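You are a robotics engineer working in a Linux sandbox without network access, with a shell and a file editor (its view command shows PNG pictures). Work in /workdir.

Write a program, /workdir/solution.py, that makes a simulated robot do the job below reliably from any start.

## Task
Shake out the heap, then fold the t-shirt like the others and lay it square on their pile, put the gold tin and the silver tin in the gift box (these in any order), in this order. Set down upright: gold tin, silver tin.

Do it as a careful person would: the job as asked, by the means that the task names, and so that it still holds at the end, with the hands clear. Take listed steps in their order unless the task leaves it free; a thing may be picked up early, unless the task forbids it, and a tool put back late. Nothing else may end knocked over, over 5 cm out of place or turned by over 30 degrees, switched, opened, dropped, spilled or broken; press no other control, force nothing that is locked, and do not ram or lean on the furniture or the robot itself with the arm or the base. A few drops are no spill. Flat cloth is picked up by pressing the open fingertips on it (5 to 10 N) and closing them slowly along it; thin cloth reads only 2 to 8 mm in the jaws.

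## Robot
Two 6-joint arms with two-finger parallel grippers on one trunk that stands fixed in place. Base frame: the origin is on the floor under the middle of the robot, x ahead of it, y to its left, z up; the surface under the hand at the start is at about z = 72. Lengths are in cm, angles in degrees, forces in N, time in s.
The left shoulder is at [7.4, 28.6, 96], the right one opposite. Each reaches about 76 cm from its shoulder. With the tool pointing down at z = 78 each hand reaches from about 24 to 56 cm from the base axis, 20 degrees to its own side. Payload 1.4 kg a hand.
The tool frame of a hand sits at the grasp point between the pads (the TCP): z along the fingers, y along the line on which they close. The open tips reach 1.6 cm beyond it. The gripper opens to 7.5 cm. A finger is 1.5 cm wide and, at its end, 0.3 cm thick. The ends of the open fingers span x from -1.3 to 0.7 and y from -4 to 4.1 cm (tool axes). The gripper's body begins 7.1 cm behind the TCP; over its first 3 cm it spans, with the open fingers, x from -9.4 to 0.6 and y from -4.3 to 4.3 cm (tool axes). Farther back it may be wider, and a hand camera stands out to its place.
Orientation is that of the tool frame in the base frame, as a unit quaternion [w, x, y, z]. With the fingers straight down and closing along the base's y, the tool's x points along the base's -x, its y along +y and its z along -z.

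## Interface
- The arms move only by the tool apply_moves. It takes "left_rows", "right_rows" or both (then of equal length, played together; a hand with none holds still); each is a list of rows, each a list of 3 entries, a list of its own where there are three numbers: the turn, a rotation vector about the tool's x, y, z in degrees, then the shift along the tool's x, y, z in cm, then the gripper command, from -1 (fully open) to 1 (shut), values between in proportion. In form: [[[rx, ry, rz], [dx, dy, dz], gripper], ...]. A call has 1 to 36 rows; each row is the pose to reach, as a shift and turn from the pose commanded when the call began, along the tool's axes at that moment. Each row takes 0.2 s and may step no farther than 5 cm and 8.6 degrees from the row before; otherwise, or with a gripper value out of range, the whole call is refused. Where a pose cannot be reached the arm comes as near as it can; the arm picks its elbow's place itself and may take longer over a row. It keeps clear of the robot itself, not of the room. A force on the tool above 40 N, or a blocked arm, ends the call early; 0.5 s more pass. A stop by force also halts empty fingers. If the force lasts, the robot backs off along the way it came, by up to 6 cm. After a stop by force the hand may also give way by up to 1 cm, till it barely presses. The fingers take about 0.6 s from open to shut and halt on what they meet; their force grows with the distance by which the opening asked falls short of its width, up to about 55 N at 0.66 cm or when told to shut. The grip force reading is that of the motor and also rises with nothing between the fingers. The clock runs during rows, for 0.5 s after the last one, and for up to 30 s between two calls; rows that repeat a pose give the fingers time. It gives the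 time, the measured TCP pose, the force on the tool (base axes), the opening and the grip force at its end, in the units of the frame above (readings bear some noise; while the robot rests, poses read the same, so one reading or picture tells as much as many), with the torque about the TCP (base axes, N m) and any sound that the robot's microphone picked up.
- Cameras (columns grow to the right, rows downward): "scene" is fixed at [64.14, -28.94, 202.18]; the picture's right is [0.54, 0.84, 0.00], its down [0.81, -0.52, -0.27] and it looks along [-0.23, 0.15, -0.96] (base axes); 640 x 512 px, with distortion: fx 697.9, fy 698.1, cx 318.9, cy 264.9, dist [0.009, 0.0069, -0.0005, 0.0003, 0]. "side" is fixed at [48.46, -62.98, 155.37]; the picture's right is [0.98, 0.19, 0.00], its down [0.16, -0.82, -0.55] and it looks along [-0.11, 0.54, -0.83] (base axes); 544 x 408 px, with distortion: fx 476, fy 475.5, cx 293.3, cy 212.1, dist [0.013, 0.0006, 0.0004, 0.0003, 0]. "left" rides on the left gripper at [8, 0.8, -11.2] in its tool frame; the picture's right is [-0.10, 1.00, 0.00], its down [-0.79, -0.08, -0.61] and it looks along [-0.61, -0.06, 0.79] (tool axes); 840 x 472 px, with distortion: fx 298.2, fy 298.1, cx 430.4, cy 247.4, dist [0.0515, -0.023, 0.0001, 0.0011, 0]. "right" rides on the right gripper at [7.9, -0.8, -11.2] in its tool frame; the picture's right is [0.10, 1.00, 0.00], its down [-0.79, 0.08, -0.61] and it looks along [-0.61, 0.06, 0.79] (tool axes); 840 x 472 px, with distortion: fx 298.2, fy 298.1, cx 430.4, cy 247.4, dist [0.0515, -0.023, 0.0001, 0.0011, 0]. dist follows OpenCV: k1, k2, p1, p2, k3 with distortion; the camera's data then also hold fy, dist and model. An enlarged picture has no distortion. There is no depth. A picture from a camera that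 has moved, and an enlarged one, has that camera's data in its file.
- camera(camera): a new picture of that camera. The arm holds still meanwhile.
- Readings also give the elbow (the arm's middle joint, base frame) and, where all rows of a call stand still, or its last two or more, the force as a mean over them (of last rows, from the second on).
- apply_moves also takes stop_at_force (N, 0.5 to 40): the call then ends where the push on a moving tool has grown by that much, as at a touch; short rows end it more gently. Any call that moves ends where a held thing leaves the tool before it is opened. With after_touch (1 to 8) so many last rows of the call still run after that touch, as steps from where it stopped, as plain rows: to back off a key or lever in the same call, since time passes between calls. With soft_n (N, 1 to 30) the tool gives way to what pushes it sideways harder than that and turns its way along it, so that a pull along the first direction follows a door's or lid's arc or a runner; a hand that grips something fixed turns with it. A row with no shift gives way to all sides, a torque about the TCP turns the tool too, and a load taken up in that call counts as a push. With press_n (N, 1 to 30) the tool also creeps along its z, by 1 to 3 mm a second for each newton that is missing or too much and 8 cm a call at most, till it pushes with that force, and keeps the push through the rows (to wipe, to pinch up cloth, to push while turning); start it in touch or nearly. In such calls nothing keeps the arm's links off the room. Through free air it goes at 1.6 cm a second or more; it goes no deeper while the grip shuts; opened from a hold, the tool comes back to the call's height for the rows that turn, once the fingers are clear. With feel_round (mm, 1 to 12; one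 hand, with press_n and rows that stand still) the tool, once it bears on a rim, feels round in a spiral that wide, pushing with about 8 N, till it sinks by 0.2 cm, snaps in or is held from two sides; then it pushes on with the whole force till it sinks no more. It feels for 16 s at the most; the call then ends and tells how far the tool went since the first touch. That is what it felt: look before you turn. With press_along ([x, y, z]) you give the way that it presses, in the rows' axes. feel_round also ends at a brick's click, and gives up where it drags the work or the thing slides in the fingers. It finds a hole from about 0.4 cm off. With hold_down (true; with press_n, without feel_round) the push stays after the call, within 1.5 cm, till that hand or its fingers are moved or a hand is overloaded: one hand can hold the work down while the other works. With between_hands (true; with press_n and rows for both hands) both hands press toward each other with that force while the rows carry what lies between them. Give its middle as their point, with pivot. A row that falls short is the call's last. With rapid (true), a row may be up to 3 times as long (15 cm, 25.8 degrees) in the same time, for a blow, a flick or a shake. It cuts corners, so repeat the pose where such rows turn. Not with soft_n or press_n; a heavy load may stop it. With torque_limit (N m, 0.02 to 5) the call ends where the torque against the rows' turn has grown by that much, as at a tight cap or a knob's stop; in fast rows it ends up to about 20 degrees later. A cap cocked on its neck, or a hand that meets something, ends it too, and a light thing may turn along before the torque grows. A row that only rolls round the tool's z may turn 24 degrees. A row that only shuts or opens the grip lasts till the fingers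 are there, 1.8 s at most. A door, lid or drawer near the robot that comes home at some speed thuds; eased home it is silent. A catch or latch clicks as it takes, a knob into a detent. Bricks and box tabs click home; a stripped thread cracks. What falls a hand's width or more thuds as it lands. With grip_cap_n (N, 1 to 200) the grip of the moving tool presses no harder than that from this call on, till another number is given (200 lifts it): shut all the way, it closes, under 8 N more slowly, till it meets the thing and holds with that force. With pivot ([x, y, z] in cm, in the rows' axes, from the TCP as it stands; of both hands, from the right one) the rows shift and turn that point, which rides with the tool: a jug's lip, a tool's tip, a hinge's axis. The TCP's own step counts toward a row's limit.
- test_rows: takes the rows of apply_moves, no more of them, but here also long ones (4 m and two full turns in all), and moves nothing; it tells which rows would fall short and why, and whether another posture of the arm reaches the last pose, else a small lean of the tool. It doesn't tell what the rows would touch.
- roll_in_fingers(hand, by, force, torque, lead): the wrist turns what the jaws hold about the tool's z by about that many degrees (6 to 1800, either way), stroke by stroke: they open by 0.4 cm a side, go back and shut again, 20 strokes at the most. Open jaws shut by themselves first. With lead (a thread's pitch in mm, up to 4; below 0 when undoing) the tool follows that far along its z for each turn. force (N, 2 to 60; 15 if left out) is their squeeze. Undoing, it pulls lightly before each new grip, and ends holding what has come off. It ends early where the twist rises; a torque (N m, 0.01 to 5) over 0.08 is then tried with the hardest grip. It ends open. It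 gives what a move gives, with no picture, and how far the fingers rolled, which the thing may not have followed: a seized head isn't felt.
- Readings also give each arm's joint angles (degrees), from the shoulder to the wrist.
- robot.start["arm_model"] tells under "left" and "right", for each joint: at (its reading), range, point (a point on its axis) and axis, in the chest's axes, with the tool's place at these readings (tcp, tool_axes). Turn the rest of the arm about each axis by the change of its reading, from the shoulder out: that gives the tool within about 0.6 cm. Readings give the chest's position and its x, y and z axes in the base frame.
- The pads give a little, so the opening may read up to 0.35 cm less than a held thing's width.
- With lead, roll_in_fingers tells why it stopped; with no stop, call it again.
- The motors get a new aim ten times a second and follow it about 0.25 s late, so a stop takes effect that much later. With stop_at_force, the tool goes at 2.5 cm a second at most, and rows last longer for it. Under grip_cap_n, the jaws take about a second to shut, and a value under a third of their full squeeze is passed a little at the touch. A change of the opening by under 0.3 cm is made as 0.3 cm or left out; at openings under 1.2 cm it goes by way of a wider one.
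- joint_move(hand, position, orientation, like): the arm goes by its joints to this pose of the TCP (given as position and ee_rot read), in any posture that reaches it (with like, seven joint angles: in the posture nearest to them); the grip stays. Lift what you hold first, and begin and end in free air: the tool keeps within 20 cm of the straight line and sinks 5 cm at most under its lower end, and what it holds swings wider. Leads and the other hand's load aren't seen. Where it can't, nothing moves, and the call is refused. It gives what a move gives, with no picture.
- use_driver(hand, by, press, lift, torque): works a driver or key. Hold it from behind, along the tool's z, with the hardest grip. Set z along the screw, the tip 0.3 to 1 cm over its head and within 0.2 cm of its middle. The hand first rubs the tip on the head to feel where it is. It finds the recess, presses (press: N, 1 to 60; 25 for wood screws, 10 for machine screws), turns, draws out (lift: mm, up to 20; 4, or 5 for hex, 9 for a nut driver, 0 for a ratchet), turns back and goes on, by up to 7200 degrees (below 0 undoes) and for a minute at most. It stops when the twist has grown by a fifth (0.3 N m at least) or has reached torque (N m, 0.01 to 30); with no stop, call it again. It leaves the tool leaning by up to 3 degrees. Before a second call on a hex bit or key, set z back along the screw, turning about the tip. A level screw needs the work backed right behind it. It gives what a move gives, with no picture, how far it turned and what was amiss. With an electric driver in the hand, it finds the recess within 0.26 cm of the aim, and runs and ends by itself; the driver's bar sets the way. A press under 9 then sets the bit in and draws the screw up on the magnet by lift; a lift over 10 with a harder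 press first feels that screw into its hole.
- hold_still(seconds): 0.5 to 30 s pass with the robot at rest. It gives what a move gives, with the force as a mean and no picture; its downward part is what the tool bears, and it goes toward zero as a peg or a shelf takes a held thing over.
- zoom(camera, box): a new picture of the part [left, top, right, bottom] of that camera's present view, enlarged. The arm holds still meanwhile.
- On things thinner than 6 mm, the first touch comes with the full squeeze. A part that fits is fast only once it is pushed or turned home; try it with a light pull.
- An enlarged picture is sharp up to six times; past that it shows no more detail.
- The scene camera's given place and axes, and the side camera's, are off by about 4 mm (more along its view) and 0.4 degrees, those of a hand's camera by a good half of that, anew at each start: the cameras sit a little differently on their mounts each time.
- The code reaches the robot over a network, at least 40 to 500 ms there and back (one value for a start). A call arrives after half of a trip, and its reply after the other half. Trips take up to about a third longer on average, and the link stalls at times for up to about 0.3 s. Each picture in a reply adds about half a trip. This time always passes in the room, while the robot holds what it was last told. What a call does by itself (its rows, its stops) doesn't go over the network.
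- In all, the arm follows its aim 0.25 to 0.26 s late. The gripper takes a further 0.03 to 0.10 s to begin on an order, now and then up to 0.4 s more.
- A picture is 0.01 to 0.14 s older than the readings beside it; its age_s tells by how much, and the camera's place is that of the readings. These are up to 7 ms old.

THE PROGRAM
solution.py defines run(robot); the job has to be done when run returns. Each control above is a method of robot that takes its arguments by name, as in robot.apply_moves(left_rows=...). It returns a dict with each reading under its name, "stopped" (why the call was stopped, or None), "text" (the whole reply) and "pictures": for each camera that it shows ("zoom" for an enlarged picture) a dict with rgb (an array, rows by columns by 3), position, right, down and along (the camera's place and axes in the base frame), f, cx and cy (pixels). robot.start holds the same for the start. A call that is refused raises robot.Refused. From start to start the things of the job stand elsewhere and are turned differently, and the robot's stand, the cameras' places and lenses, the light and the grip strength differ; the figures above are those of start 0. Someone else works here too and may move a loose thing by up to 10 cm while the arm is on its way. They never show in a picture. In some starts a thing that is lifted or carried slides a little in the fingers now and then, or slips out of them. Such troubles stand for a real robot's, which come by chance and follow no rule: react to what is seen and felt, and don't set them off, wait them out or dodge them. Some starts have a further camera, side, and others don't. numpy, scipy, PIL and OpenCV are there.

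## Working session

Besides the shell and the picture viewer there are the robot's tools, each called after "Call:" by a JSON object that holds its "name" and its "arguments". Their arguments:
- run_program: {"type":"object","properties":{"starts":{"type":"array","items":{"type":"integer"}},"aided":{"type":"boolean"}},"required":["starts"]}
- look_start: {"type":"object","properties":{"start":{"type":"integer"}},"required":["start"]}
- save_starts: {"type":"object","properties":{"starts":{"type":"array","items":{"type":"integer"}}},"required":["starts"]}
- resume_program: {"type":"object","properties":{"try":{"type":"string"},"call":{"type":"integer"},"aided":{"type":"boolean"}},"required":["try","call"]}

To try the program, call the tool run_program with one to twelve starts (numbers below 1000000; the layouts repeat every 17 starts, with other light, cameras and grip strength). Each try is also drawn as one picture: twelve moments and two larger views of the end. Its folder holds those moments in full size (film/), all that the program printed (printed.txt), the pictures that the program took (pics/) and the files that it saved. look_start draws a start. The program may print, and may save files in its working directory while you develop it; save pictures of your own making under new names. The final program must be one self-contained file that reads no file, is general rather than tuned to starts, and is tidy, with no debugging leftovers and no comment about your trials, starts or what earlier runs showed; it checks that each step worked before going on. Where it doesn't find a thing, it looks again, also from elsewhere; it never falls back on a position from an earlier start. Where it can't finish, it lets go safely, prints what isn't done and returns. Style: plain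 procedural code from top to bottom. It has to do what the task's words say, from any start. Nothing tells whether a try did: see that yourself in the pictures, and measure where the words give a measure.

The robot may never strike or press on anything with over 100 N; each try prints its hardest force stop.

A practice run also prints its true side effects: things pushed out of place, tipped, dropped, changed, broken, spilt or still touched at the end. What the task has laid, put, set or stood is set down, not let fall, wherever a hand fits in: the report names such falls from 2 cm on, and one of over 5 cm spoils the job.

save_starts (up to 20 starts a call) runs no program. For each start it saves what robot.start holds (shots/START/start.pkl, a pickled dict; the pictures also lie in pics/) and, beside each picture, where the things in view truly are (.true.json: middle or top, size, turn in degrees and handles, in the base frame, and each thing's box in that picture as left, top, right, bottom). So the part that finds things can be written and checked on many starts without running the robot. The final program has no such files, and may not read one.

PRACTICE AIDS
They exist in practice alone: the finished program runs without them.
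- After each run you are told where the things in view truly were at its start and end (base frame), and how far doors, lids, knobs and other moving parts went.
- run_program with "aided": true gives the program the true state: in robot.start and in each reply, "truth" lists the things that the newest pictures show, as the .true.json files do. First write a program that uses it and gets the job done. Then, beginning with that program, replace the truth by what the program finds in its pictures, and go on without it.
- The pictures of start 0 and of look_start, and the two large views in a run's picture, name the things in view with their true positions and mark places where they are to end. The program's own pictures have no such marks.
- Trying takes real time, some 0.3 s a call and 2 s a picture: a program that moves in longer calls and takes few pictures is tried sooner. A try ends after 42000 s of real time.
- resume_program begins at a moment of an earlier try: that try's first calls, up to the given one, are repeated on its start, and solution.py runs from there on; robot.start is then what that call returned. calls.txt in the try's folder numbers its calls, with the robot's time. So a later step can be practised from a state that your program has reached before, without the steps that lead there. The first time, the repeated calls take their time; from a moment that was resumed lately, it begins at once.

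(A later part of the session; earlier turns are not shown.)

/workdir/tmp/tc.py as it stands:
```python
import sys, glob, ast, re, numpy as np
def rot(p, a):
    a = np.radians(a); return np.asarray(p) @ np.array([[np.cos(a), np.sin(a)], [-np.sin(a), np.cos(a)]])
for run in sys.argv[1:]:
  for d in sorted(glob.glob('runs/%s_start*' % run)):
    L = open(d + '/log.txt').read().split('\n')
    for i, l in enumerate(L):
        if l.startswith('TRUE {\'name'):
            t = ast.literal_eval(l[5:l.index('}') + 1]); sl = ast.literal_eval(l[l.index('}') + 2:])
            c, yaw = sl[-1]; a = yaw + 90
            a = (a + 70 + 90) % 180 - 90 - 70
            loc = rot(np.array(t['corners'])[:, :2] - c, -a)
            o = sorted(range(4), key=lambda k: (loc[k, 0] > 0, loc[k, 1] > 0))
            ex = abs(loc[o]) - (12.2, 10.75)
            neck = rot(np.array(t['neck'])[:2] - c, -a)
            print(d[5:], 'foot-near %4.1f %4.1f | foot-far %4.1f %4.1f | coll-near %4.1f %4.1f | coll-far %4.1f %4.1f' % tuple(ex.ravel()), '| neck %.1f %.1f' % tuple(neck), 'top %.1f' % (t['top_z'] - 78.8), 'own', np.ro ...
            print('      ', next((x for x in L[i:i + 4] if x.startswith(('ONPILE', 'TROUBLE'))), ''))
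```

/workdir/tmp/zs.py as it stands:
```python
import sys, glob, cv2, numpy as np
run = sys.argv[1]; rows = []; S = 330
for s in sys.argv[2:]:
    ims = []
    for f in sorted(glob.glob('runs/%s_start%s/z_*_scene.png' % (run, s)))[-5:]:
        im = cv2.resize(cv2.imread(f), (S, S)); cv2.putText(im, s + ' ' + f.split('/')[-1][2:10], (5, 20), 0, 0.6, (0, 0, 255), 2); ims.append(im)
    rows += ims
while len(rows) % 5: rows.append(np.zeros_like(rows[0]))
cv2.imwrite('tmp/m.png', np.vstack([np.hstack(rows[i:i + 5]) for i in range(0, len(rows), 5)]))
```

```bash
cd /workdir && for d in runs/069_start*; do echo == $d; grep -E '^(hem [0-9]|PACKET|TROUBLE|HELD|ONPILE|take packet)|TEXT' $d/log.txt | cut -c1-170; done; python3 tmp/tc.py 069; python3 tmp/zs.py 069 154 156 157 158 159 167
```

```text
== runs/069_start154
hem 24.36 6.13
PACKET [46.2, 3.3] -103.96 print -100.07 along -9.51 16.2 near -12.66 far 10.7 fill 84.25 crease 0.0
take packet -9.56 {'left': -11.12, 'right': -12.25}
HELD [1.4, 1.3] -0.0 [1.7, 1.2] 0.03 by [2.6, -2.7] -0.5 22.8 0.8 1.1 word 5.35
HELD [0.6, 0.8] -0.0 [1.7, 1.2] 0.02 by [2.1, -3.4] -0.5 22.64 0.8 1.35 word 7.48
HELD [0.7, 0.3] -0.0 [1.4, 0.2] 0.02 by [1.8, -3.8] -0.5 22.03 0.8 1.6 word 8.55
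ONPILE [0.8, 0.2] -7.44 out 1.95 [-2.0, 2.0, 1.0, -0.2] crease 0.0 0.02
TROUBLE the shirt does not lie neat on the pile
== runs/069_start156
hem 24.41 6.21
PACKET [45.9, 0.8] -106.23 print -107.34 along -10.34 15.16 near -11.1 far 9.18 fill 91.88 crease 0.0
take packet -10.06 {'left': -10.75, 'right': -10.75}
HELD [-0.1, 0.2] 0.37 [0.2, 0.4] 0.02 by [2.1, -1.7] -0.5 21.6 0.8 1.1 word 10.0
ONPILE [-0.1, -0.4] -0.99 out 0.82 [0.2, 0.8, -0.8, -0.2] crease 0.0 0.01
    TEXT  right hand out of reach, approached as far as the arm can: row 7 (row 7: the arm would meet the robot's body; short by 2.4 cm and 3.0 degrees)
    TEXT  right hand out of reach, approached as far as the arm can: row 1 (row 1: the arm would meet the robot's body; short by 2.0 cm and 0.0 degrees)
== runs/069_start157
hem 23.69 4.77
    TEXT  right hand out of reach, approached as far as the arm can: row 8 (row 8: joint 4 at its end (1 is at the shoulder); short by 0.8 cm and 8.0 degrees)
PACKET [46.6, -3.3] -107.14 print -104.28 along -9.42 15.75 near -11.58 far 9.49 fill 86.24 crease 0.0
take packet -9.31 {'left': -11.62, 'right': -11.75}
HELD [2.0, 1.0] -12.0 [-1.0, -0.6] 0.09 by [2.9, -2.7] -0.5 22.8 0.8 1.1 word 13.05
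HELD [1.0, 0.6] -10.25 [-1.0, 0.2] 0.03 by [2.1, -3.2] 1.3 23.3 -0.16 0.85 word 13.13
HELD [-0.1, 0.2] -5.17 [-1.3, 0.4] 0.03 by [1.7, -3.6] 2.84 23.3 -0.5 0.23 word 13.05
ONPILE [0.4, -0.1] -4.57 out 1.06 [-0.5, 0.2, -2.0, 0.0] crease 0.0 0.03
    TEXT  right hand out of reach, approached as far as the arm can: row 9 (row 9: the arm would meet the robot's body; short by 3.0 cm and 4.0 degrees)
    TEXT  right hand out of reach, approached as far as the arm can: row 1 (row 1: the arm would meet the robot's body; short by 1.9 cm and 0.0 degrees)
    TEXT stopped in row 8 (right hand): the force on the tool passed its limit at 43 N (the readings are from after the stopped in row 8 (right hand): the force on the to
    TEXT stopped in row 8 (right hand): the force on the tool passed its limit at 42 N (the readings are from after the stopped in row 8 (right hand): the force on the to
    TEXT  left hand out of reach, approached as far as the arm can: row 3 (row 3: joint 4 at its end (1 is at the shoulder); short by 0.9 cm and 1.0 degrees)
    TEXT  left hand out of reach, approached as far as the arm can: row 19 (row 19: joint 4 at its end (1 is at the shoulder); short by 1.2 cm and 3.0 degrees)
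== runs/069_start158
hem 23.55 4.49
PACKET [43.8, 0.7] -114.23 print -115.89 along -10.02 14.28 near -11.04 far 8.14 fill 92.32 crease 0.12
take packet -10.0 {'left': -11.0, 'right': -10.38}
HELD [-0.6, 1.4] 0.47 [1.2, 0.4] 0.12 by [2.2, -1.7] -0.5 21.5 0.8 1.1 word 9.84
HELD [-0.1, 0.9] -2.08 [1.0, -0.6] 0.08 by [2.4, -2.5] -0.57 22.06 0.84 1.48 word 9.93
HELD [-0.1, 0.6] -7.97 [0.7, 0.2] 0.12 by [2.5, -3.0] -0.26 22.65 0.67 2.22 word 10.12
HELD [-0.6, -0.0] -3.07 [0.2, -0.3] 0.06 by [2.5, -3.3] 0.94 22.79 0.03 2.48 word 9.13
ONPILE [-0.3, -1.5] -5.07 out 1.37 [0.5, 0.2, -0.5, -0.5] crease 0.0 0.04
== runs/069_start159
    TEXT stopped in row 13 (left hand): the held thing left the tool; the commanded pose is now the measured one stopped in row 13 (left hand): the held thing left the to
hem 24.26 5.91
PACKET [45.3, -3.8] -106.54 print -107.89 along -9.43 15.35 near -11.2 far 9.9 fill 92.31 crease 0.0
take packet -9.38 {'left': -10.87, 'right': -10.25}
HELD [1.7, -1.2] -0.0 [-0.0, -0.0] 0.03 by [2.8, -1.6] -0.5 21.3 0.8 1.1 word 8.73
HELD [1.0, -0.4] -4.04 [0.4, -0.0] 0.03 by [2.1, -0.9] -0.5 20.29 0.8 1.1 word 9.32
ONPILE [0.7, -0.9] -3.06 out 1.27 [-0.2, -0.2, -0.8, -0.8] crease 0.0 0.03
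== runs/069_start160
hem 23.99 5.39
TROUBLE the folded shirt is not smooth
== runs/069_start161
hem 21.66 0.72
TROUBLE the fold across the shirt is crooked
hem 22.54 2.48
TROUBLE the folded shirt is not smooth
    TEXT stopped in row 13 (right hand): the held thing left the tool; the commanded pose is now the measured one stopped in row 13 (right hand): the held thing left the 
== runs/069_start163
TROUBLE the hem was not found
== runs/069_start167
hem 23.53 4.45
    TEXT  right hand out of reach, approached as far as the arm can: row 9 (row 9: joint 4 at its end (1 is at the shoulder); short by 0.5 cm and 6.0 degrees)
PACKET [45.6, -1.7] -106.54 print -104.57 along -9.86 15.21 near -10.58 far 8.48 fill 85.68 crease 0.0
take packet -9.56 {'left': -10.75, 'right': -9.5}
HELD [0.9, 0.9] -2.15 [0.4, 0.4] 0.02 by [2.6, -1.1] -0.5 20.6 0.8 1.1 word 12.26
ONPILE [1.0, 0.0] -3.44 out 0.95 [-0.8, -0.8, -1.0, -0.2] crease 0.0 0.02
    TEXT  right hand out of reach, approached as far as the arm can: row 10 (row 10: the arm would meet the robot's body; short by 1.5 cm and 0.0 degrees)
    TEXT  right hand out of reach, approached as far as the arm can: row 1 (row 1: the arm would meet the robot's body; short by 1.7 cm and 0.0 degrees)
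069_start154 foot-near -0.5 -3.1 | foot-far -1.7  0.9 | coll-near -2.3  1.8 | coll-far -2.2 -1.7 | neck 12.2 -2.5 top 4.1 own [[11, 7], [8, 0], [9, -2], [-1, -1]]
       ONPILE [0.8, 0.2] -7.44 out 1.95 [-2.0, 2.0, 1.0, -0.2] crease 0.0 0.02
069_start156 foot-near -1.8  0.7 | foot-far  0.1 -2.4 | coll-near -1.7 -0.2 | coll-far -1.7 -1.2 | neck 12.5 -0.7 top 3.7 own [[10, 2], [9, -3], [2, 2], [4, -3]]
       ONPILE [-0.1, -0.4] -0.99 out 0.82 [0.2, 0.8, -0.8, -0.2] crease 0.0 0.01
069_start157 foot-near  0.1 -1.1 | foot-far -1.5 -2.4 | coll-near -2.6  0.9 | coll-far -2.2  1.0 | neck 11.2 0.9 top 3.3 own [[13, 7], [7, 0], [5, 2], [5, -4]]
       ONPILE [0.4, -0.1] -4.57 out 1.06 [-0.5, 0.2, -2.0, 0.0] crease 0.0 0.03
069_start158 foot-near -2.4  0.3 | foot-far -0.5 -1.4 | coll-near -3.1  0.3 | coll-far -2.0 -1.4 | neck 10.9 -2.8 top 4.2 own [[8, 1], [9, -7], [-2, 2], [3, -2]]
       ONPILE [-0.3, -1.5] -5.07 out 1.37 [0.5, 0.2, -0.5, -0.5] crease 0.0 0.04
069_start159 foot-near  0.1 -1.8 | foot-far -2.0 -0.5 | coll-near -2.8 -0.2 | coll-far  0.3 -1.7 | neck 11.5 -3.1 top 3.6 own [[12, 9], [6, 1], [1, 3], [4, -3]]
       ONPILE [0.7, -0.9] -3.06 out 1.27 [-0.2, -0.2, -0.8, -0.8] crease 0.0 0.03
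069_start167 foot-near -0.5 -1.5 | foot-far -2.8 -1.3 | coll-near -1.1 -0.1 | coll-far  1.4 -1.0 | neck 12.4 -0.8 top 3.3 own [[13, 9], [7, 1], [4, 5], [4, -5]]
       ONPILE [1.0, 0.0] -3.44 out 0.95 [-0.8, -0.8, -1.0, -0.2] crease 0.0 0.02
```

View /workdir/tmp/m.png

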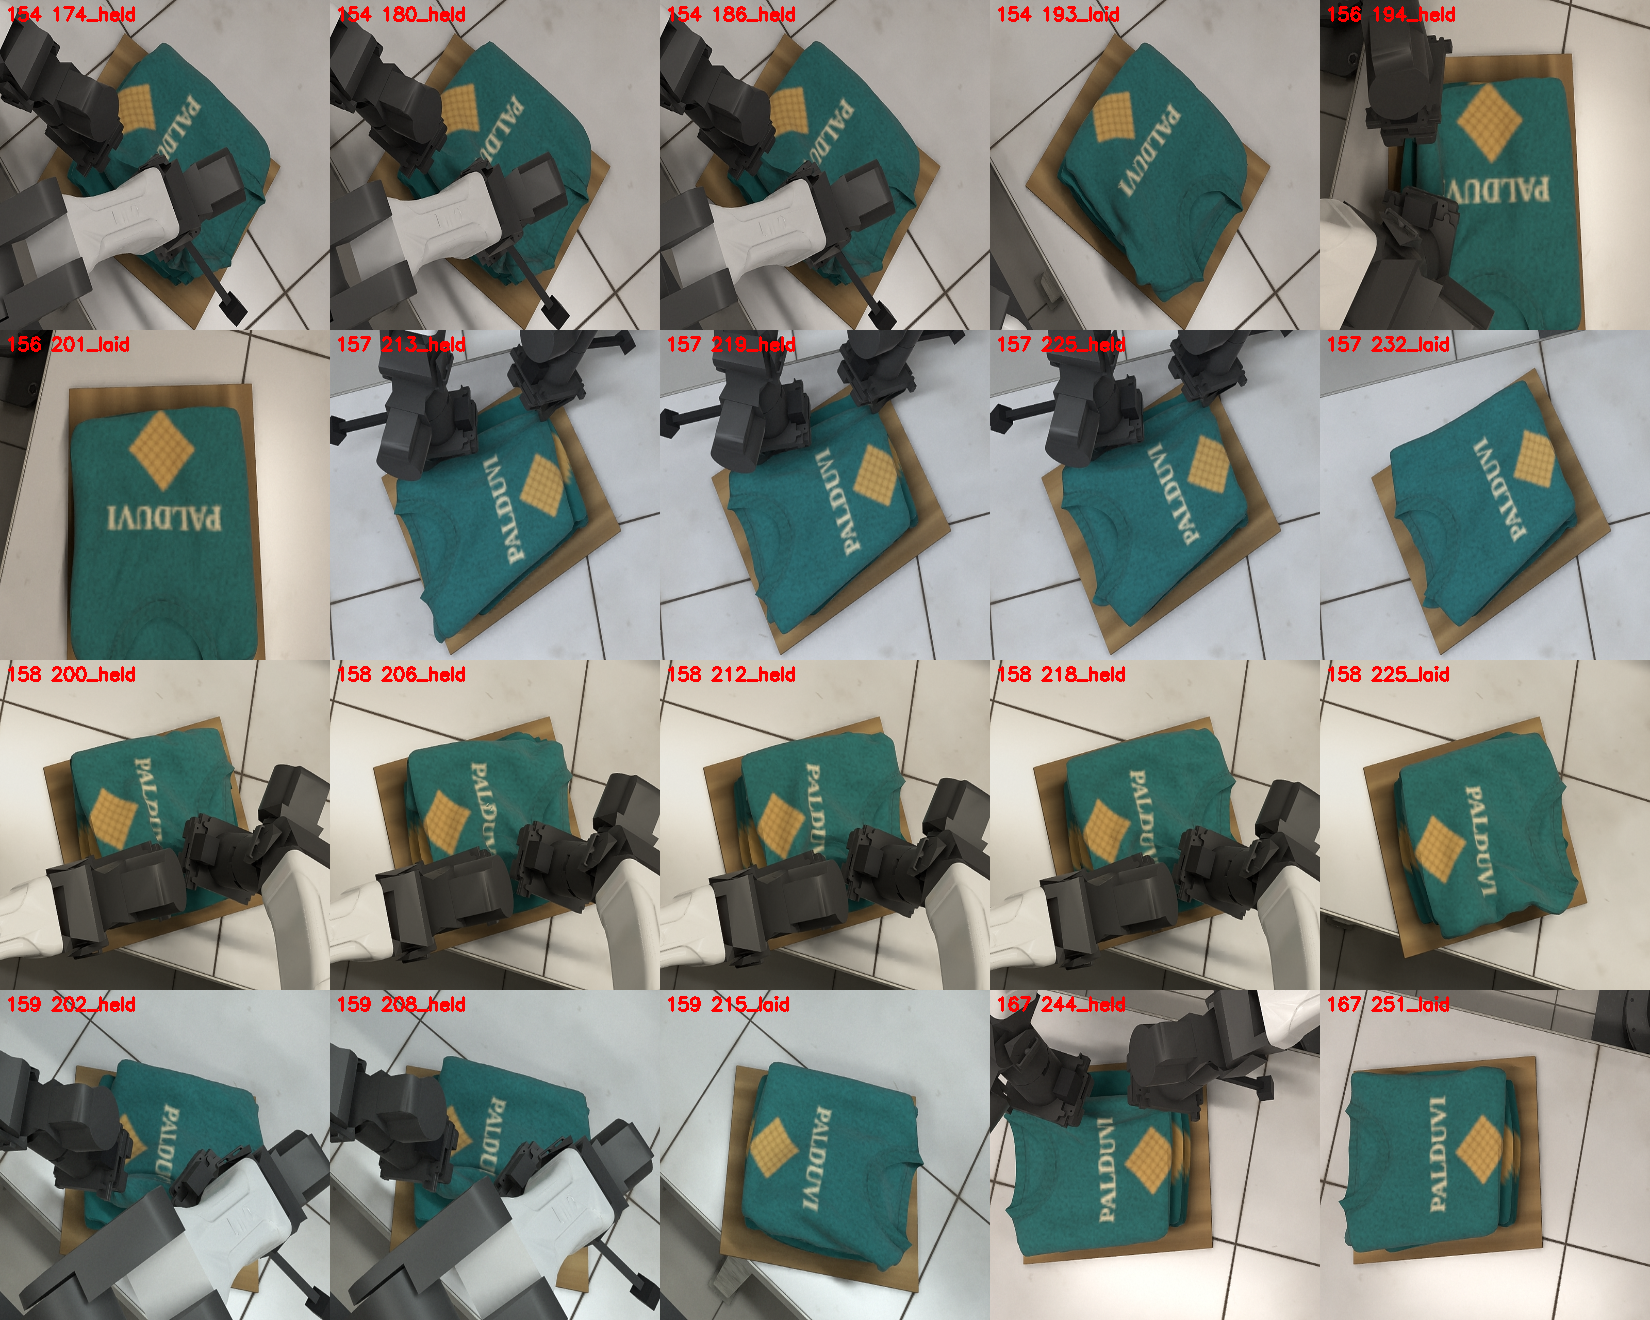

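```bash
cd /workdir && grep -n -B7 -A4 -E 'passed its limit' runs/069_start157/log.txt | cut -c1-200; echo ....; for s in 156 157 167; do grep -B3 -A3 -E "meet the robot's body" runs/069_start$s/log.txt | cut -c1-170; echo; done; grep -B2 -A1 'joint 4 at' runs/069_start1{57,67}/log.txt -h | cut -c1-200
```

```text
327-257 drag_board<slide_board t=454/4490 r 28.5,-45.5,76.4,-35,23,-99 e-0.0,-0.2,0.3 1° F1,-0,1 w0.00
328-258 drag_board<slide_board right
329-259 touch_down<drag_board t=456/4492 r 29.7,-46.7,74.0,-35,23,-99 e-0.6,0.4,-0.3 1° F-1,0,1 w0.00
330-260 touch_down<drag_board t=457/4493 r 29.7,-46.7,73.4,-35,23,-99 e-0.6,0.4,0.1 1° F-6,2,11 w0.00
331-261 drag_board<slide_board right
332-stroke -4.44 [0.1, -13.0] [[43.9, -61.6], -26.43] 1.0 1.38 71.71
333-262 drag_board<slide_board t=459/4499 r 30.2,-60.0,74.5,-51,25,-65 e-1.1,14.0,-0.7 21° F0,-0,-1 w0.00
334:    TEXT stopped in row 8 (right hand): the force on the tool passed its limit at 43 N (the readings are from after the stopped in row 8 (right hand): the force on the tool passed its limit at 43 
335-263 drag_board<slide_board t=461/4500 r 29.2,-45.9,86.7,-15,18,-114 e-0.3,0.1,-0.6 2° F1,-0,-1 w0.00
336-264 slide_board<put_board_back t=464/4502 r 28.8,-49.7,88.0,-41,0,0 e0.2,-0.1,0.7 3° F-1,1,-0 w7.49
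337-265 slide_board<put_board_back right
338-board [[43.6, -59.4], -30.97] [[43.8, -52.5], -43.47] 11.03
--
343-269 drag_board<slide_board t=471/4509 r 29.0,-45.5,76.4,-34,23,-100 e-0.1,-0.6,0.4 3° F0,-0,1 w0.00
344-270 drag_board<slide_board right
345-271 touch_down<drag_board t=473/4511 r 29.9,-46.4,74.0,-34,23,-99 e-0.6,0.2,-0.3 3° F-0,0,1 w0.00
346-272 touch_down<drag_board t=474/4513 r 29.9,-46.4,73.4,-34,23,-99 e-0.4,0.1,0.0 3° F-5,2,10 w0.00
347-273 drag_board<slide_board right
348-stroke -4.42 [-0.1, -13.0] [[44.2, -61.6], -26.41] 0.62 1.25 71.6
349-274 drag_board<slide_board t=476/4524 r 30.5,-59.8,74.4,-51,25,-66 e-0.9,13.5,-0.8 18° F-0,-1,1 w0.00
350:    TEXT stopped in row 8 (right hand): the force on the tool passed its limit at 42 N (the readings are from after the stopped in row 8 (right hand): the force on the tool passed its limit at 42 
351-275 drag_board<slide_board t=478/4529 r 29.6,-46.3,86.6,-26,19,-103 e-0.2,0.2,-0.6 1° F-0,-0,-2 w0.00
352-276 slide_board<put_board_back t=481/4530 r 29.1,-49.7,88.0,-40,0,0 e0.1,-0.1,0.7 2° F-0,-0,-0 w7.49
353-277 slide_board<put_board_back right
354-board [[44.0, -59.4], -30.96] [[44.2, -52.5], -42.96] 10.58
....
219 drag_board<slide_board right
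stroke -5.05 [-5.0, -12.0] [[39.9, -51.9], -45.3] 0.62 0.88 71.91
220 drag_board<slide_board t=486/4409 r 26.6,-46.2,74.7,-38,22,83 e4.6,8.7,-1.0 13° F-0,6,11 w0.00
    TEXT  right hand out of reach, approached as far as the arm can: row 7 (row 7: the arm would meet the robot's body; short by 2.4 cm and 3.0 degrees)
221 drag_board<slide_board t=487/4415 r 31.2,-37.6,86.7,-32,25,64 e-0.0,0.0,-13.0 0° F2,4,9 w0.00
    TEXT  right hand out of reach, approached as far as the arm can: row 1 (row 1: the arm would meet the robot's body; short by 2.0 cm and 0.0 degrees)
222 drag_board<slide_board t=488/4420 r 34.2,-37.6,75.7,-32,15,64 e-3.0,-0.2,-1.2 6° F-1,0,1 w0.00
223 slide_board<put_board_back t=491/4424 r 28.0,-38.0,88.0,-20,-6,0 e0.1,-0.1,-0.0 1° F-0,0,1 w7.49
224 slide_board<put_board_back right

240 drag_board<slide_board right
stroke -6.68 [-2.7, -12.7] [[42.5, -46.8], -57.64] 0.62 0.62 72.14
241 drag_board<slide_board t=430/4425 r 29.1,-39.0,74.9,-42,24,74 e-0.2,2.6,-1.3 5° F0,3,4 w0.00
    TEXT  right hand out of reach, approached as far as the arm can: row 9 (row 9: the arm would meet the robot's body; short by 3.0 cm and 4.0 degrees)
242 drag_board<slide_board t=431/4428 r 29.0,-36.4,86.6,-42,24,74 e-0.1,0.0,-13.0 5° F0,2,-1 w0.00
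    TEXT  right hand out of reach, approached as far as the arm can: row 1 (row 1: the arm would meet the robot's body; short by 1.9 cm and 0.0 degrees)
243 drag_board<slide_board t=432/4436 r 31.9,-36.4,75.6,-49,14,77 e-1.3,0.0,-0.3 2° F-1,2,-0 w0.00
244 slide_board<put_board_back t=434/4455 r 32.0,-32.1,88.0,-5,0,0 e0.8,-0.3,0.2 1° F-2,0,-1 w7.49
245 slide_board<put_board_back right

259 drag_board<slide_board right
stroke -5.62 [-3.1, -12.6] [[41.8, -46.0], -59.95] 0.62 0.62 72.13
260 drag_board<slide_board t=464/4508 r 29.8,-37.1,74.9,-44,24,74 e0.2,-1.0,-1.3 2° F1,2,4 w0.00
    TEXT  right hand out of reach, approached as far as the arm can: row 10 (row 10: the arm would meet the robot's body; short by 1.5 cm and 0.0 degrees)
261 drag_board<slide_board t=465/4513 r 29.9,-38.1,86.5,-44,24,74 e-0.5,0.0,-13.0 1° F2,0,1 w0.00
    TEXT  right hand out of reach, approached as far as the arm can: row 1 (row 1: the arm would meet the robot's body; short by 1.7 cm and 0.0 degrees)
262 drag_board<slide_board t=466/4518 r 32.4,-38.1,75.5,-42,13,73 e-1.3,0.1,-0.2 2° F-2,0,-0 w0.00
263 slide_board<put_board_back t=468/4530 r 31.9,-31.1,88.0,-2,0,0 e0.4,-0.5,-0.1 2° F-1,-0,0 w7.47
264 slide_board<put_board_back right

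116 carry<turn_over t=213/2888 l 38.0,0.8,101.0,-42,16,-48 e0.0,-1.1,0.2 1° F1,-1,0 w0.38 | r 38.0,-30.8,101.0,-1,8,91 e0.2,0.3,-0.2 2° F0,0,-2 w0.35
117 turn_over<fold_on_table t=216/2931 l 16.0,0.8,93.2,-71,-6,-19 e1.0,-0.5,8.0 18° F1,-2,1 w0.38 | r 16.0,-30.8,93.2,-4,9,94 e2.4,0.2,8.0 3° F-1,2,-0 w0.35
    TEXT  right hand out of reach, approached as far as the arm can: row 8 (row 8: joint 4 at its end (1 is at the shoulder); short by 0.8 cm and 8.0 degrees)
118 carry<turn_over t=221/3041 l 50.2,0.4,74.2,-34,14,-36 e0.8,1.4,1.2 2° F-1,0,1 w0.38 | r 60.0,-26.4,74.2,4,6,106 e-0.3,-1.0,0.5 1° F-1,2,2 w0.32
--
332 drag_tray<slide_tray t=571/4699 l 25.3,-12.7,84.5,-8,2,-90 e-0.9,0.3,-1.8 4° F0,-0,-1 w1.99
333 park<slide_tray t=572/4700 l 26.0,42.0,100.0,31,6,0 e-0.7,-57.7,-12.7 128° F1,-3,-1 w1.99
    TEXT  left hand out of reach, approached as far as the arm can: row 3 (row 3: joint 4 at its end (1 is at the shoulder); short by 0.9 cm and 1.0 degrees)
334 park<slide_tray t=577/4702 l 26.0,42.0,100.0,31,6,0 e-0.2,-3.0,5.8 13° F-2,-0,-2 w1.99
    TEXT  left hand out of reach, approached as far as the arm can: row 19 (row 19: joint 4 at its end (1 is at the shoulder); short by 1.2 cm and 3.0 degrees)
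335 park<slide_tray t=578/4704 l 26.0,42.0,100.0,31,6,0 e-1.1,-0.5,0.6 2° F1,-0,1 w1.99
--
145 carry<turn_over t=258/3351 l 38.0,5.1,101.0,-38,14,-52 e0.8,-1.2,0.5 2° F1,-1,-0 w0.56 | r 38.0,-28.6,101.0,3,8,87 e0.4,0.1,-0.2 1° F-0,0,-1 w0.22
146 turn_over<fold_on_table t=261/3372 l 16.0,5.1,90.0,-68,-12,-22 e1.2,-0.4,11.9 21° F1,-0,-1 w0.56 | r 16.0,-28.6,90.0,8,-12,82 e1.8,-0.0,11.5 21° F0,0,-1 w0.21
    TEXT  right hand out of reach, approached as far as the arm can: row 9 (row 9: joint 4 at its end (1 is at the shoulder); short by 0.5 cm and 6.0 degrees)
147 carry<turn_over t=267/3430 l 49.9,4.6,74.2,-30,8,-40 e-0.1,0.5,0.8 0° F-2,2,1 w0.33 | r 60.3,-24.1,74.2,6,8,104 e0.3,0.3,0.8 1° F0,0,2 w0.20
```

```bash
cd /workdir && cat src/a_motion.py
```

```text
import math

import cv2
import numpy as np
from scipy.optimize import least_squares
from scipy.spatial.transform import Rotation

TABLE = 72.0
HANDS = ('left', 'right')
SIDE = {'left': 1, 'right': -1}
OTHER = {'left': 'right', 'right': 'left'}
JOINT_LOW = (-148, -88, 2, -88, 2, -118)
JOINT_HIGH = (173, 118, 175, 88, 178, 118)
UPPER_ARM, FOREARM = 26.4, 25.22
JOINT_STIFFNESS = np.array([8000, 8000, 1000])  # shoulder, elbow, wrist in N cm per radian

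# A hand's pose is [x, y, z, bearing, tilt, roll, opening]: the fingers lean by
# tilt from straight down toward the bearing; with roll 0 the jaws close level.
Z, BEARING, TILT, ROLL, OPENING = range(2, 7)
aimed = {}
reading = {}
place = {}


class Failed(Exception):
    pass


# ---------------------------------------------------------------- geometry

def unit(degrees):
    return np.array([math.cos(math.radians(degrees)), math.sin(math.radians(degrees))])


def heading(v):
    return math.degrees(math.atan2(v[1], v[0]))


def wrap(degrees, period=360.0):
    return (degrees + period / 2) % period - period / 2


def tool_axes(bearing, tilt, roll):
    cb, sb, ct, st, cr, sr = (f(math.radians(a)) for a in (bearing, tilt, roll) for f in (math.cos, math.sin))
    x, y = (-ct * cb, -ct * sb, -st), (-sb, cb, 0.0)
    return ([cr * a - sr * b for a, b in zip(x, y)], [cr * b + sr * a for a, b in zip(x, y)],
            [st * cb, st * sb, -ct])


def rotation(pose):
    return np.array(tool_axes(*pose[BEARING:OPENING])).T


def posture(hand, pose):
    """The joint angles at a pose in radians, and the cm left to the stretched arm."""
    side = SIDE[hand]
    x, _, z = tool_axes(*pose[BEARING:OPENING])
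    wrist = [pose[i] - 4.4 * x[i] - 16.63 * z[i] - o for i, o in enumerate((6, 30 * side, 96))]
    swing = math.atan2(wrist[1], wrist[0])
    c, s = math.cos(swing), math.sin(swing)
    sideways = math.asin(max(-1, min(1, c * z[1] - s * z[0])))
    pitch = math.atan2(-z[2], c * z[0] + s * z[1])
    pitch += 2 * math.pi * (pitch < -math.pi / 2)
    out = math.hypot(wrist[0], wrist[1]) - 7.4 * math.cos(pitch) - 2
    up = wrist[2] + 7.4 * math.sin(pitch)
    spare = UPPER_ARM + FOREARM - math.hypot(out, up)
    span = min(max(math.hypot(out, up), 2.0), UPPER_ARM + FOREARM - 1e-6)
    shoulder = math.atan2(out, up) - math.acos((UPPER_ARM ** 2 + span ** 2 - FOREARM ** 2) / (2 * UPPER_ARM * span))
    elbow = math.pi + 0.24 - math.acos((UPPER_ARM ** 2 + FOREARM ** 2 - span ** 2) / (2 * UPPER_ARM * FOREARM))
    x0 = (-math.sin(pitch) * c, -math.sin(pitch) * s, -math.cos(pitch))
    y0 = (z[1] * x0[2] - z[2] * x0[1], z[2] * x0[0] - z[0] * x0[2], z[0] * x0[1] - z[1] * x0[0])
    roll = math.atan2(sum(a * b for a, b in zip(x, y0)), sum(a * b for a, b in zip(x, x0)))
    return (-side * swing, shoulder, elbow, pitch - shoulder - elbow + math.pi / 2,
            math.pi / 2 + side * sideways, -side * roll), spare


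def joint_margin(hand, pose):
    """Degrees left to the nearest joint limit or to the stretched arm."""
    joints, spare = posture(hand, pose)
    return min(5 * spare, *(min(math.degrees(q) - low, high - math.degrees(q))
                            for q, low, high in zip(joints, JOINT_LOW, JOINT_HIGH)))


def pressing(hand, pose, force):
    """The pose to command so that the soft arm stays at this one and presses down with that force."""
    (swing, shoulder, elbow, *_), _ = posture(hand, pose)
    along = unit(-SIDE[hand] * math.degrees(swing))
    tcp = np.array([(pose[:2] - (6, 30 * SIDE[hand])) @ along, pose[Z]])
    joints = np.cumsum([(2, 96), UPPER_ARM * np.array([math.sin(shoulder), math.cos(shoulder)]),
                        FOREARM * np.array([math.sin(shoulder + elbow - 0.24), math.cos(shoulder + elbow - 0.24)])], 0)
    arms = tcp - joints
    turns = force * arms[:, 0] / JOINT_STIFFNESS
    command = shifted(pose, (*(along * (turns @ arms[:, 1])), -turns @ arms[:, 0]))
    command[TILT] -= math.degrees(turns.sum())
    return command


def outward(hand, point):
    return heading((point[0] - 6, point[1] - 30 * SIDE[hand]))


def with_reach(hand, pose, margin):
    """The pose with the nearest tilt that leaves the joints this margin, or else a smaller one."""
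    trial = [float(v) for v in pose]
    for least in (margin, 0.6 * margin, 0.25 * margin):
        for change in range(0, 111, 2):
            for tilt in (pose[TILT] + change, pose[TILT] - change):
                trial[TILT] = tilt
                if min(-10, pose[TILT]) <= tilt <= 110 and joint_margin(hand, trial) > least:
                    return np.array(trial)
    return pose


def at(hand, point, bearing=None, tilt=0, roll=0, opening=None):
    """A pose within reach; close to the trunk the fingers lean back so that the wrist clears it."""
    if tilt == 0 and abs(point[1]) < 40:
        tilt = np.interp(point[0], (25, 31), (-12, 0))
    return with_reach(hand, np.array([*point, outward(hand, point) if bearing is None else bearing, tilt, roll,
                                      np.nan if opening is None else opening], float), 13)


def shifted(pose, by=(0, 0, 0), opening=None):
    pose = np.array(pose, float)
    pose[:3] += by
    if opening is not None:
        pose[OPENING] = opening
    return pose


# ------------------------------------------------------------------ motion

def position(hand):
    return np.array(reading[hand + '_position'], float)


def gap(hand):
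    return reading[hand + '_grip_width']


def yaw_of(hand):
    return aimed[hand][BEARING] + aimed[hand][ROLL]


def measured_axes(hand):
    w, x, y, z = reading[hand + '_ee_rot']
    return Rotation.from_quat([x, y, z, w]).as_matrix()


def take_measured_pose(hand):
    axes, ahead = measured_axes(hand), outward(hand, position(hand))
    bearing = ahead + wrap(heading(axes[:2, 2]) - ahead, 180)
    tilt = math.degrees(math.atan2(axes[:2, 2] @ unit(bearing), -axes[2, 2]))
    plain = np.array(tool_axes(bearing, tilt, 0))
    roll = math.degrees(math.atan2(-axes[:, 0] @ plain[1], axes[:, 0] @ plain[0]))
    opening = aimed[hand][OPENING] if hand in aimed else gap(hand)
    aimed[hand] = np.array([*position(hand), bearing, tilt, wrap(bearing + roll - ahead) + ahead - bearing, opening])


def as_rows(hand, poses):
    base = rotation(aimed[hand]).T
    return [[Rotation.from_matrix(base @ rotation(p)).as_rotvec(degrees=True).tolist(),
             (base @ (p[:3] - aimed[hand][:3])).tolist(), float(np.clip(1 - p[OPENING] / 3.75, -1, 1))] for p in poses]


def reaches(robot, hand, *poses):
    rows = as_rows(hand, [shifted(pose, opening=aimed[hand][OPENING]) for pose in poses])
    return 'short' not in robot.test_rows(**{hand + '_rows': rows})['text']


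def play(robot, rows, **options):
    """Plays one pose a row for each hand; False if the rows were cut short."""
    count = len(next(iter(rows.values())))
    for first in range(0, count, 36):
        arguments = {}
        for hand, poses in rows.items():
            arguments[hand + '_rows'] = as_rows(hand, poses[first:first + 36])
            aimed[hand] = poses[first:first + 36][-1].copy()
        reading.update(robot.apply_moves(**arguments, **options))
        leeway = 3 if 'out of reach' in reading['text'] else 9
        astray = any(np.linalg.norm(position(hand) - aimed[hand][:3]) > leeway for hand in rows)
        if reading['stopped'] or astray:
            for hand in rows:
                turning = astray or np.abs(rows[hand][first] - aimed[hand])[BEARING:OPENING].max() > 1
                if turning:
                    take_measured_pose(hand)
                aimed[hand][:3] = position(hand)
            return False
    return True


def plan(legs, step, turn):
    """Rows along straight legs, each a dict of poses, with the tilt kept within reach."""
    hands = [hand for hand in HANDS if any(hand in leg for leg in legs)]
    now = {hand: aimed[hand] for hand in hands}
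    rows = {hand: [] for hand in hands}
    for leg in legs:
        goal = {hand: np.where(np.isnan(leg.get(hand, now[hand])), now[hand], leg.get(hand, now[hand]))
                for hand in hands}
        parts = 1 + int(max(np.abs((goal[h] - now[h])[:OPENING] / [3, 3, 3, 8, 8, 8]).max() for h in hands))
        tracks, effort = {}, np.zeros(parts)
        for hand in hands:
            track = np.linspace(now[hand], goal[hand], parts + 1)
            for pose in track[1:]:
                pose[:] = with_reach(hand, pose, np.interp(pose[Z] - TABLE, (6, 10), (3, 9)))
            turns = Rotation.from_matrix([rotation(pose) for pose in track])
            effort = np.maximum(effort, np.maximum(np.linalg.norm(np.diff(track[:, :3], axis=0), axis=1) / step,
                                                   np.degrees((turns[:-1].inv() * turns[1:]).magnitude()) / turn))
            tracks[hand] = track
        effort = np.concatenate([[0], np.cumsum(effort + 1e-6)])
        moments = np.linspace(0, effort[-1], max(int(math.ceil(effort[-1])), leg.get('rows', 1)) + 1)[1:]
        for hand in hands:
            rows[hand] += list(np.stack([np.interp(moments, effort, column) for column in tracks[hand].T], 1))
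            now[hand] = tracks[hand][-1]
    return rows


def move(robot, *legs, step=4.7, turn=7.9, **options):
    """Moves along the legs from where the hands are read to be, which takes out the arms' sag."""
    hands = [hand for hand in HANDS if any(hand in leg for leg in legs)]
    for hand in hands:
        askew = Rotation.from_matrix(measured_axes(hand).T @ rotation(aimed[hand])).magnitude()
        if askew > math.radians(4.5) and np.linalg.norm(reading[hand + '_ft_force']) < 3:
            take_measured_pose(hand)
        aimed[hand][:3] = position(hand)
    done = play(robot, plan(legs, step, turn), **options)
    if 'other arm' in reading['text']:
        play(robot, plan([{hand: here(hand, (0, 4 * SIDE[hand], 0)) for hand in hands}], step, turn))
    elif not done and "robot's body" in reading['text']:
        play(robot, plan([{hand: here(hand) + (3, 0, 2, 0, -10, 0, 0) for hand in hands}], step, turn))
    return done


def go(robot, *legs, **options):
    """A move that has to arrive; one that fell a little short is finished from where it ended."""
    if not move(robot, *legs, **options):
        goal = {hand: leg[hand] for leg in legs for hand in HANDS if hand in leg}
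        close = all(np.linalg.norm(position(hand) - pose[:3]) < 14 for hand, pose in goal.items())
        if reading['stopped'] or not (close and move(robot, goal, **options)):
            raise Failed('a move was cut short')


def here(hand, by=(0, 0, 0), opening=None):
    return shifted([*position(hand), *aimed[hand][BEARING:]], by, opening)


def lifted(up, *hands):
    return {hand: here(hand, (0, 0, up)) for hand in hands}


def parked(hand, opening=None):
    return at(hand, (26, 42, 100) if hand == 'left' else (22, -54, 100), opening=opening)


def park(robot, *hands):
    """Jaws that read empty open first, so that they carry no shred of cloth beyond the table."""
    for _ in range(3 * bool(hands)):
        lifts = {hand: here(hand, (0, 0, max(0, 88 - position(hand)[2])), 3 if gap(hand) < 0.1 else None) for hand in hands}
        if move(robot, {**lifts, 'rows': 3}, {hand: parked(hand) for hand in hands}):
            return


def facing(hand, point, yaw, tilt=0, bearing=None):
    """The jaws close across yaw; the fingers lean outward as far as the reach asks."""
    ahead = outward(hand, point)
    bearing = ahead if bearing is None else bearing
    return at(hand, point, bearing, tilt, ahead + np.clip(wrap(yaw - ahead), -102, 108) - bearing)


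def tips_on(pose, z):
    """The pose shifted so that its fingertips, not its grasp point, are over its place and at this height."""
    return shifted(pose, np.array([0, 0, z + 0.3 - pose[Z]]) - 1.6 * rotation(pose)[:, 2])


def touch_down(robot, hand, pose):
    """Lowers the hand straight till it bears on something; gives how far above the pose it is then read to be."""
    move(robot, {hand: pose}, {hand: shifted(pose, (0, 0, -0.4))}, step=1)
    for _ in range(3):
        if position(hand)[2] < aimed[hand][Z] + 0.5 and reading[hand + '_ft_force'][2] < 4:
            play(robot, {hand: [shifted(aimed[hand], (0, 0, -0.6))]})
    return position(hand)[2] - pose[Z]


def let_go(robot, *hands, opening=3):
    move(robot, {hand: here(hand, (0, 0, 0.3), opening) for hand in hands})
    move(robot, {hand: here(hand, (0, 0, 10)) for hand in hands})
```

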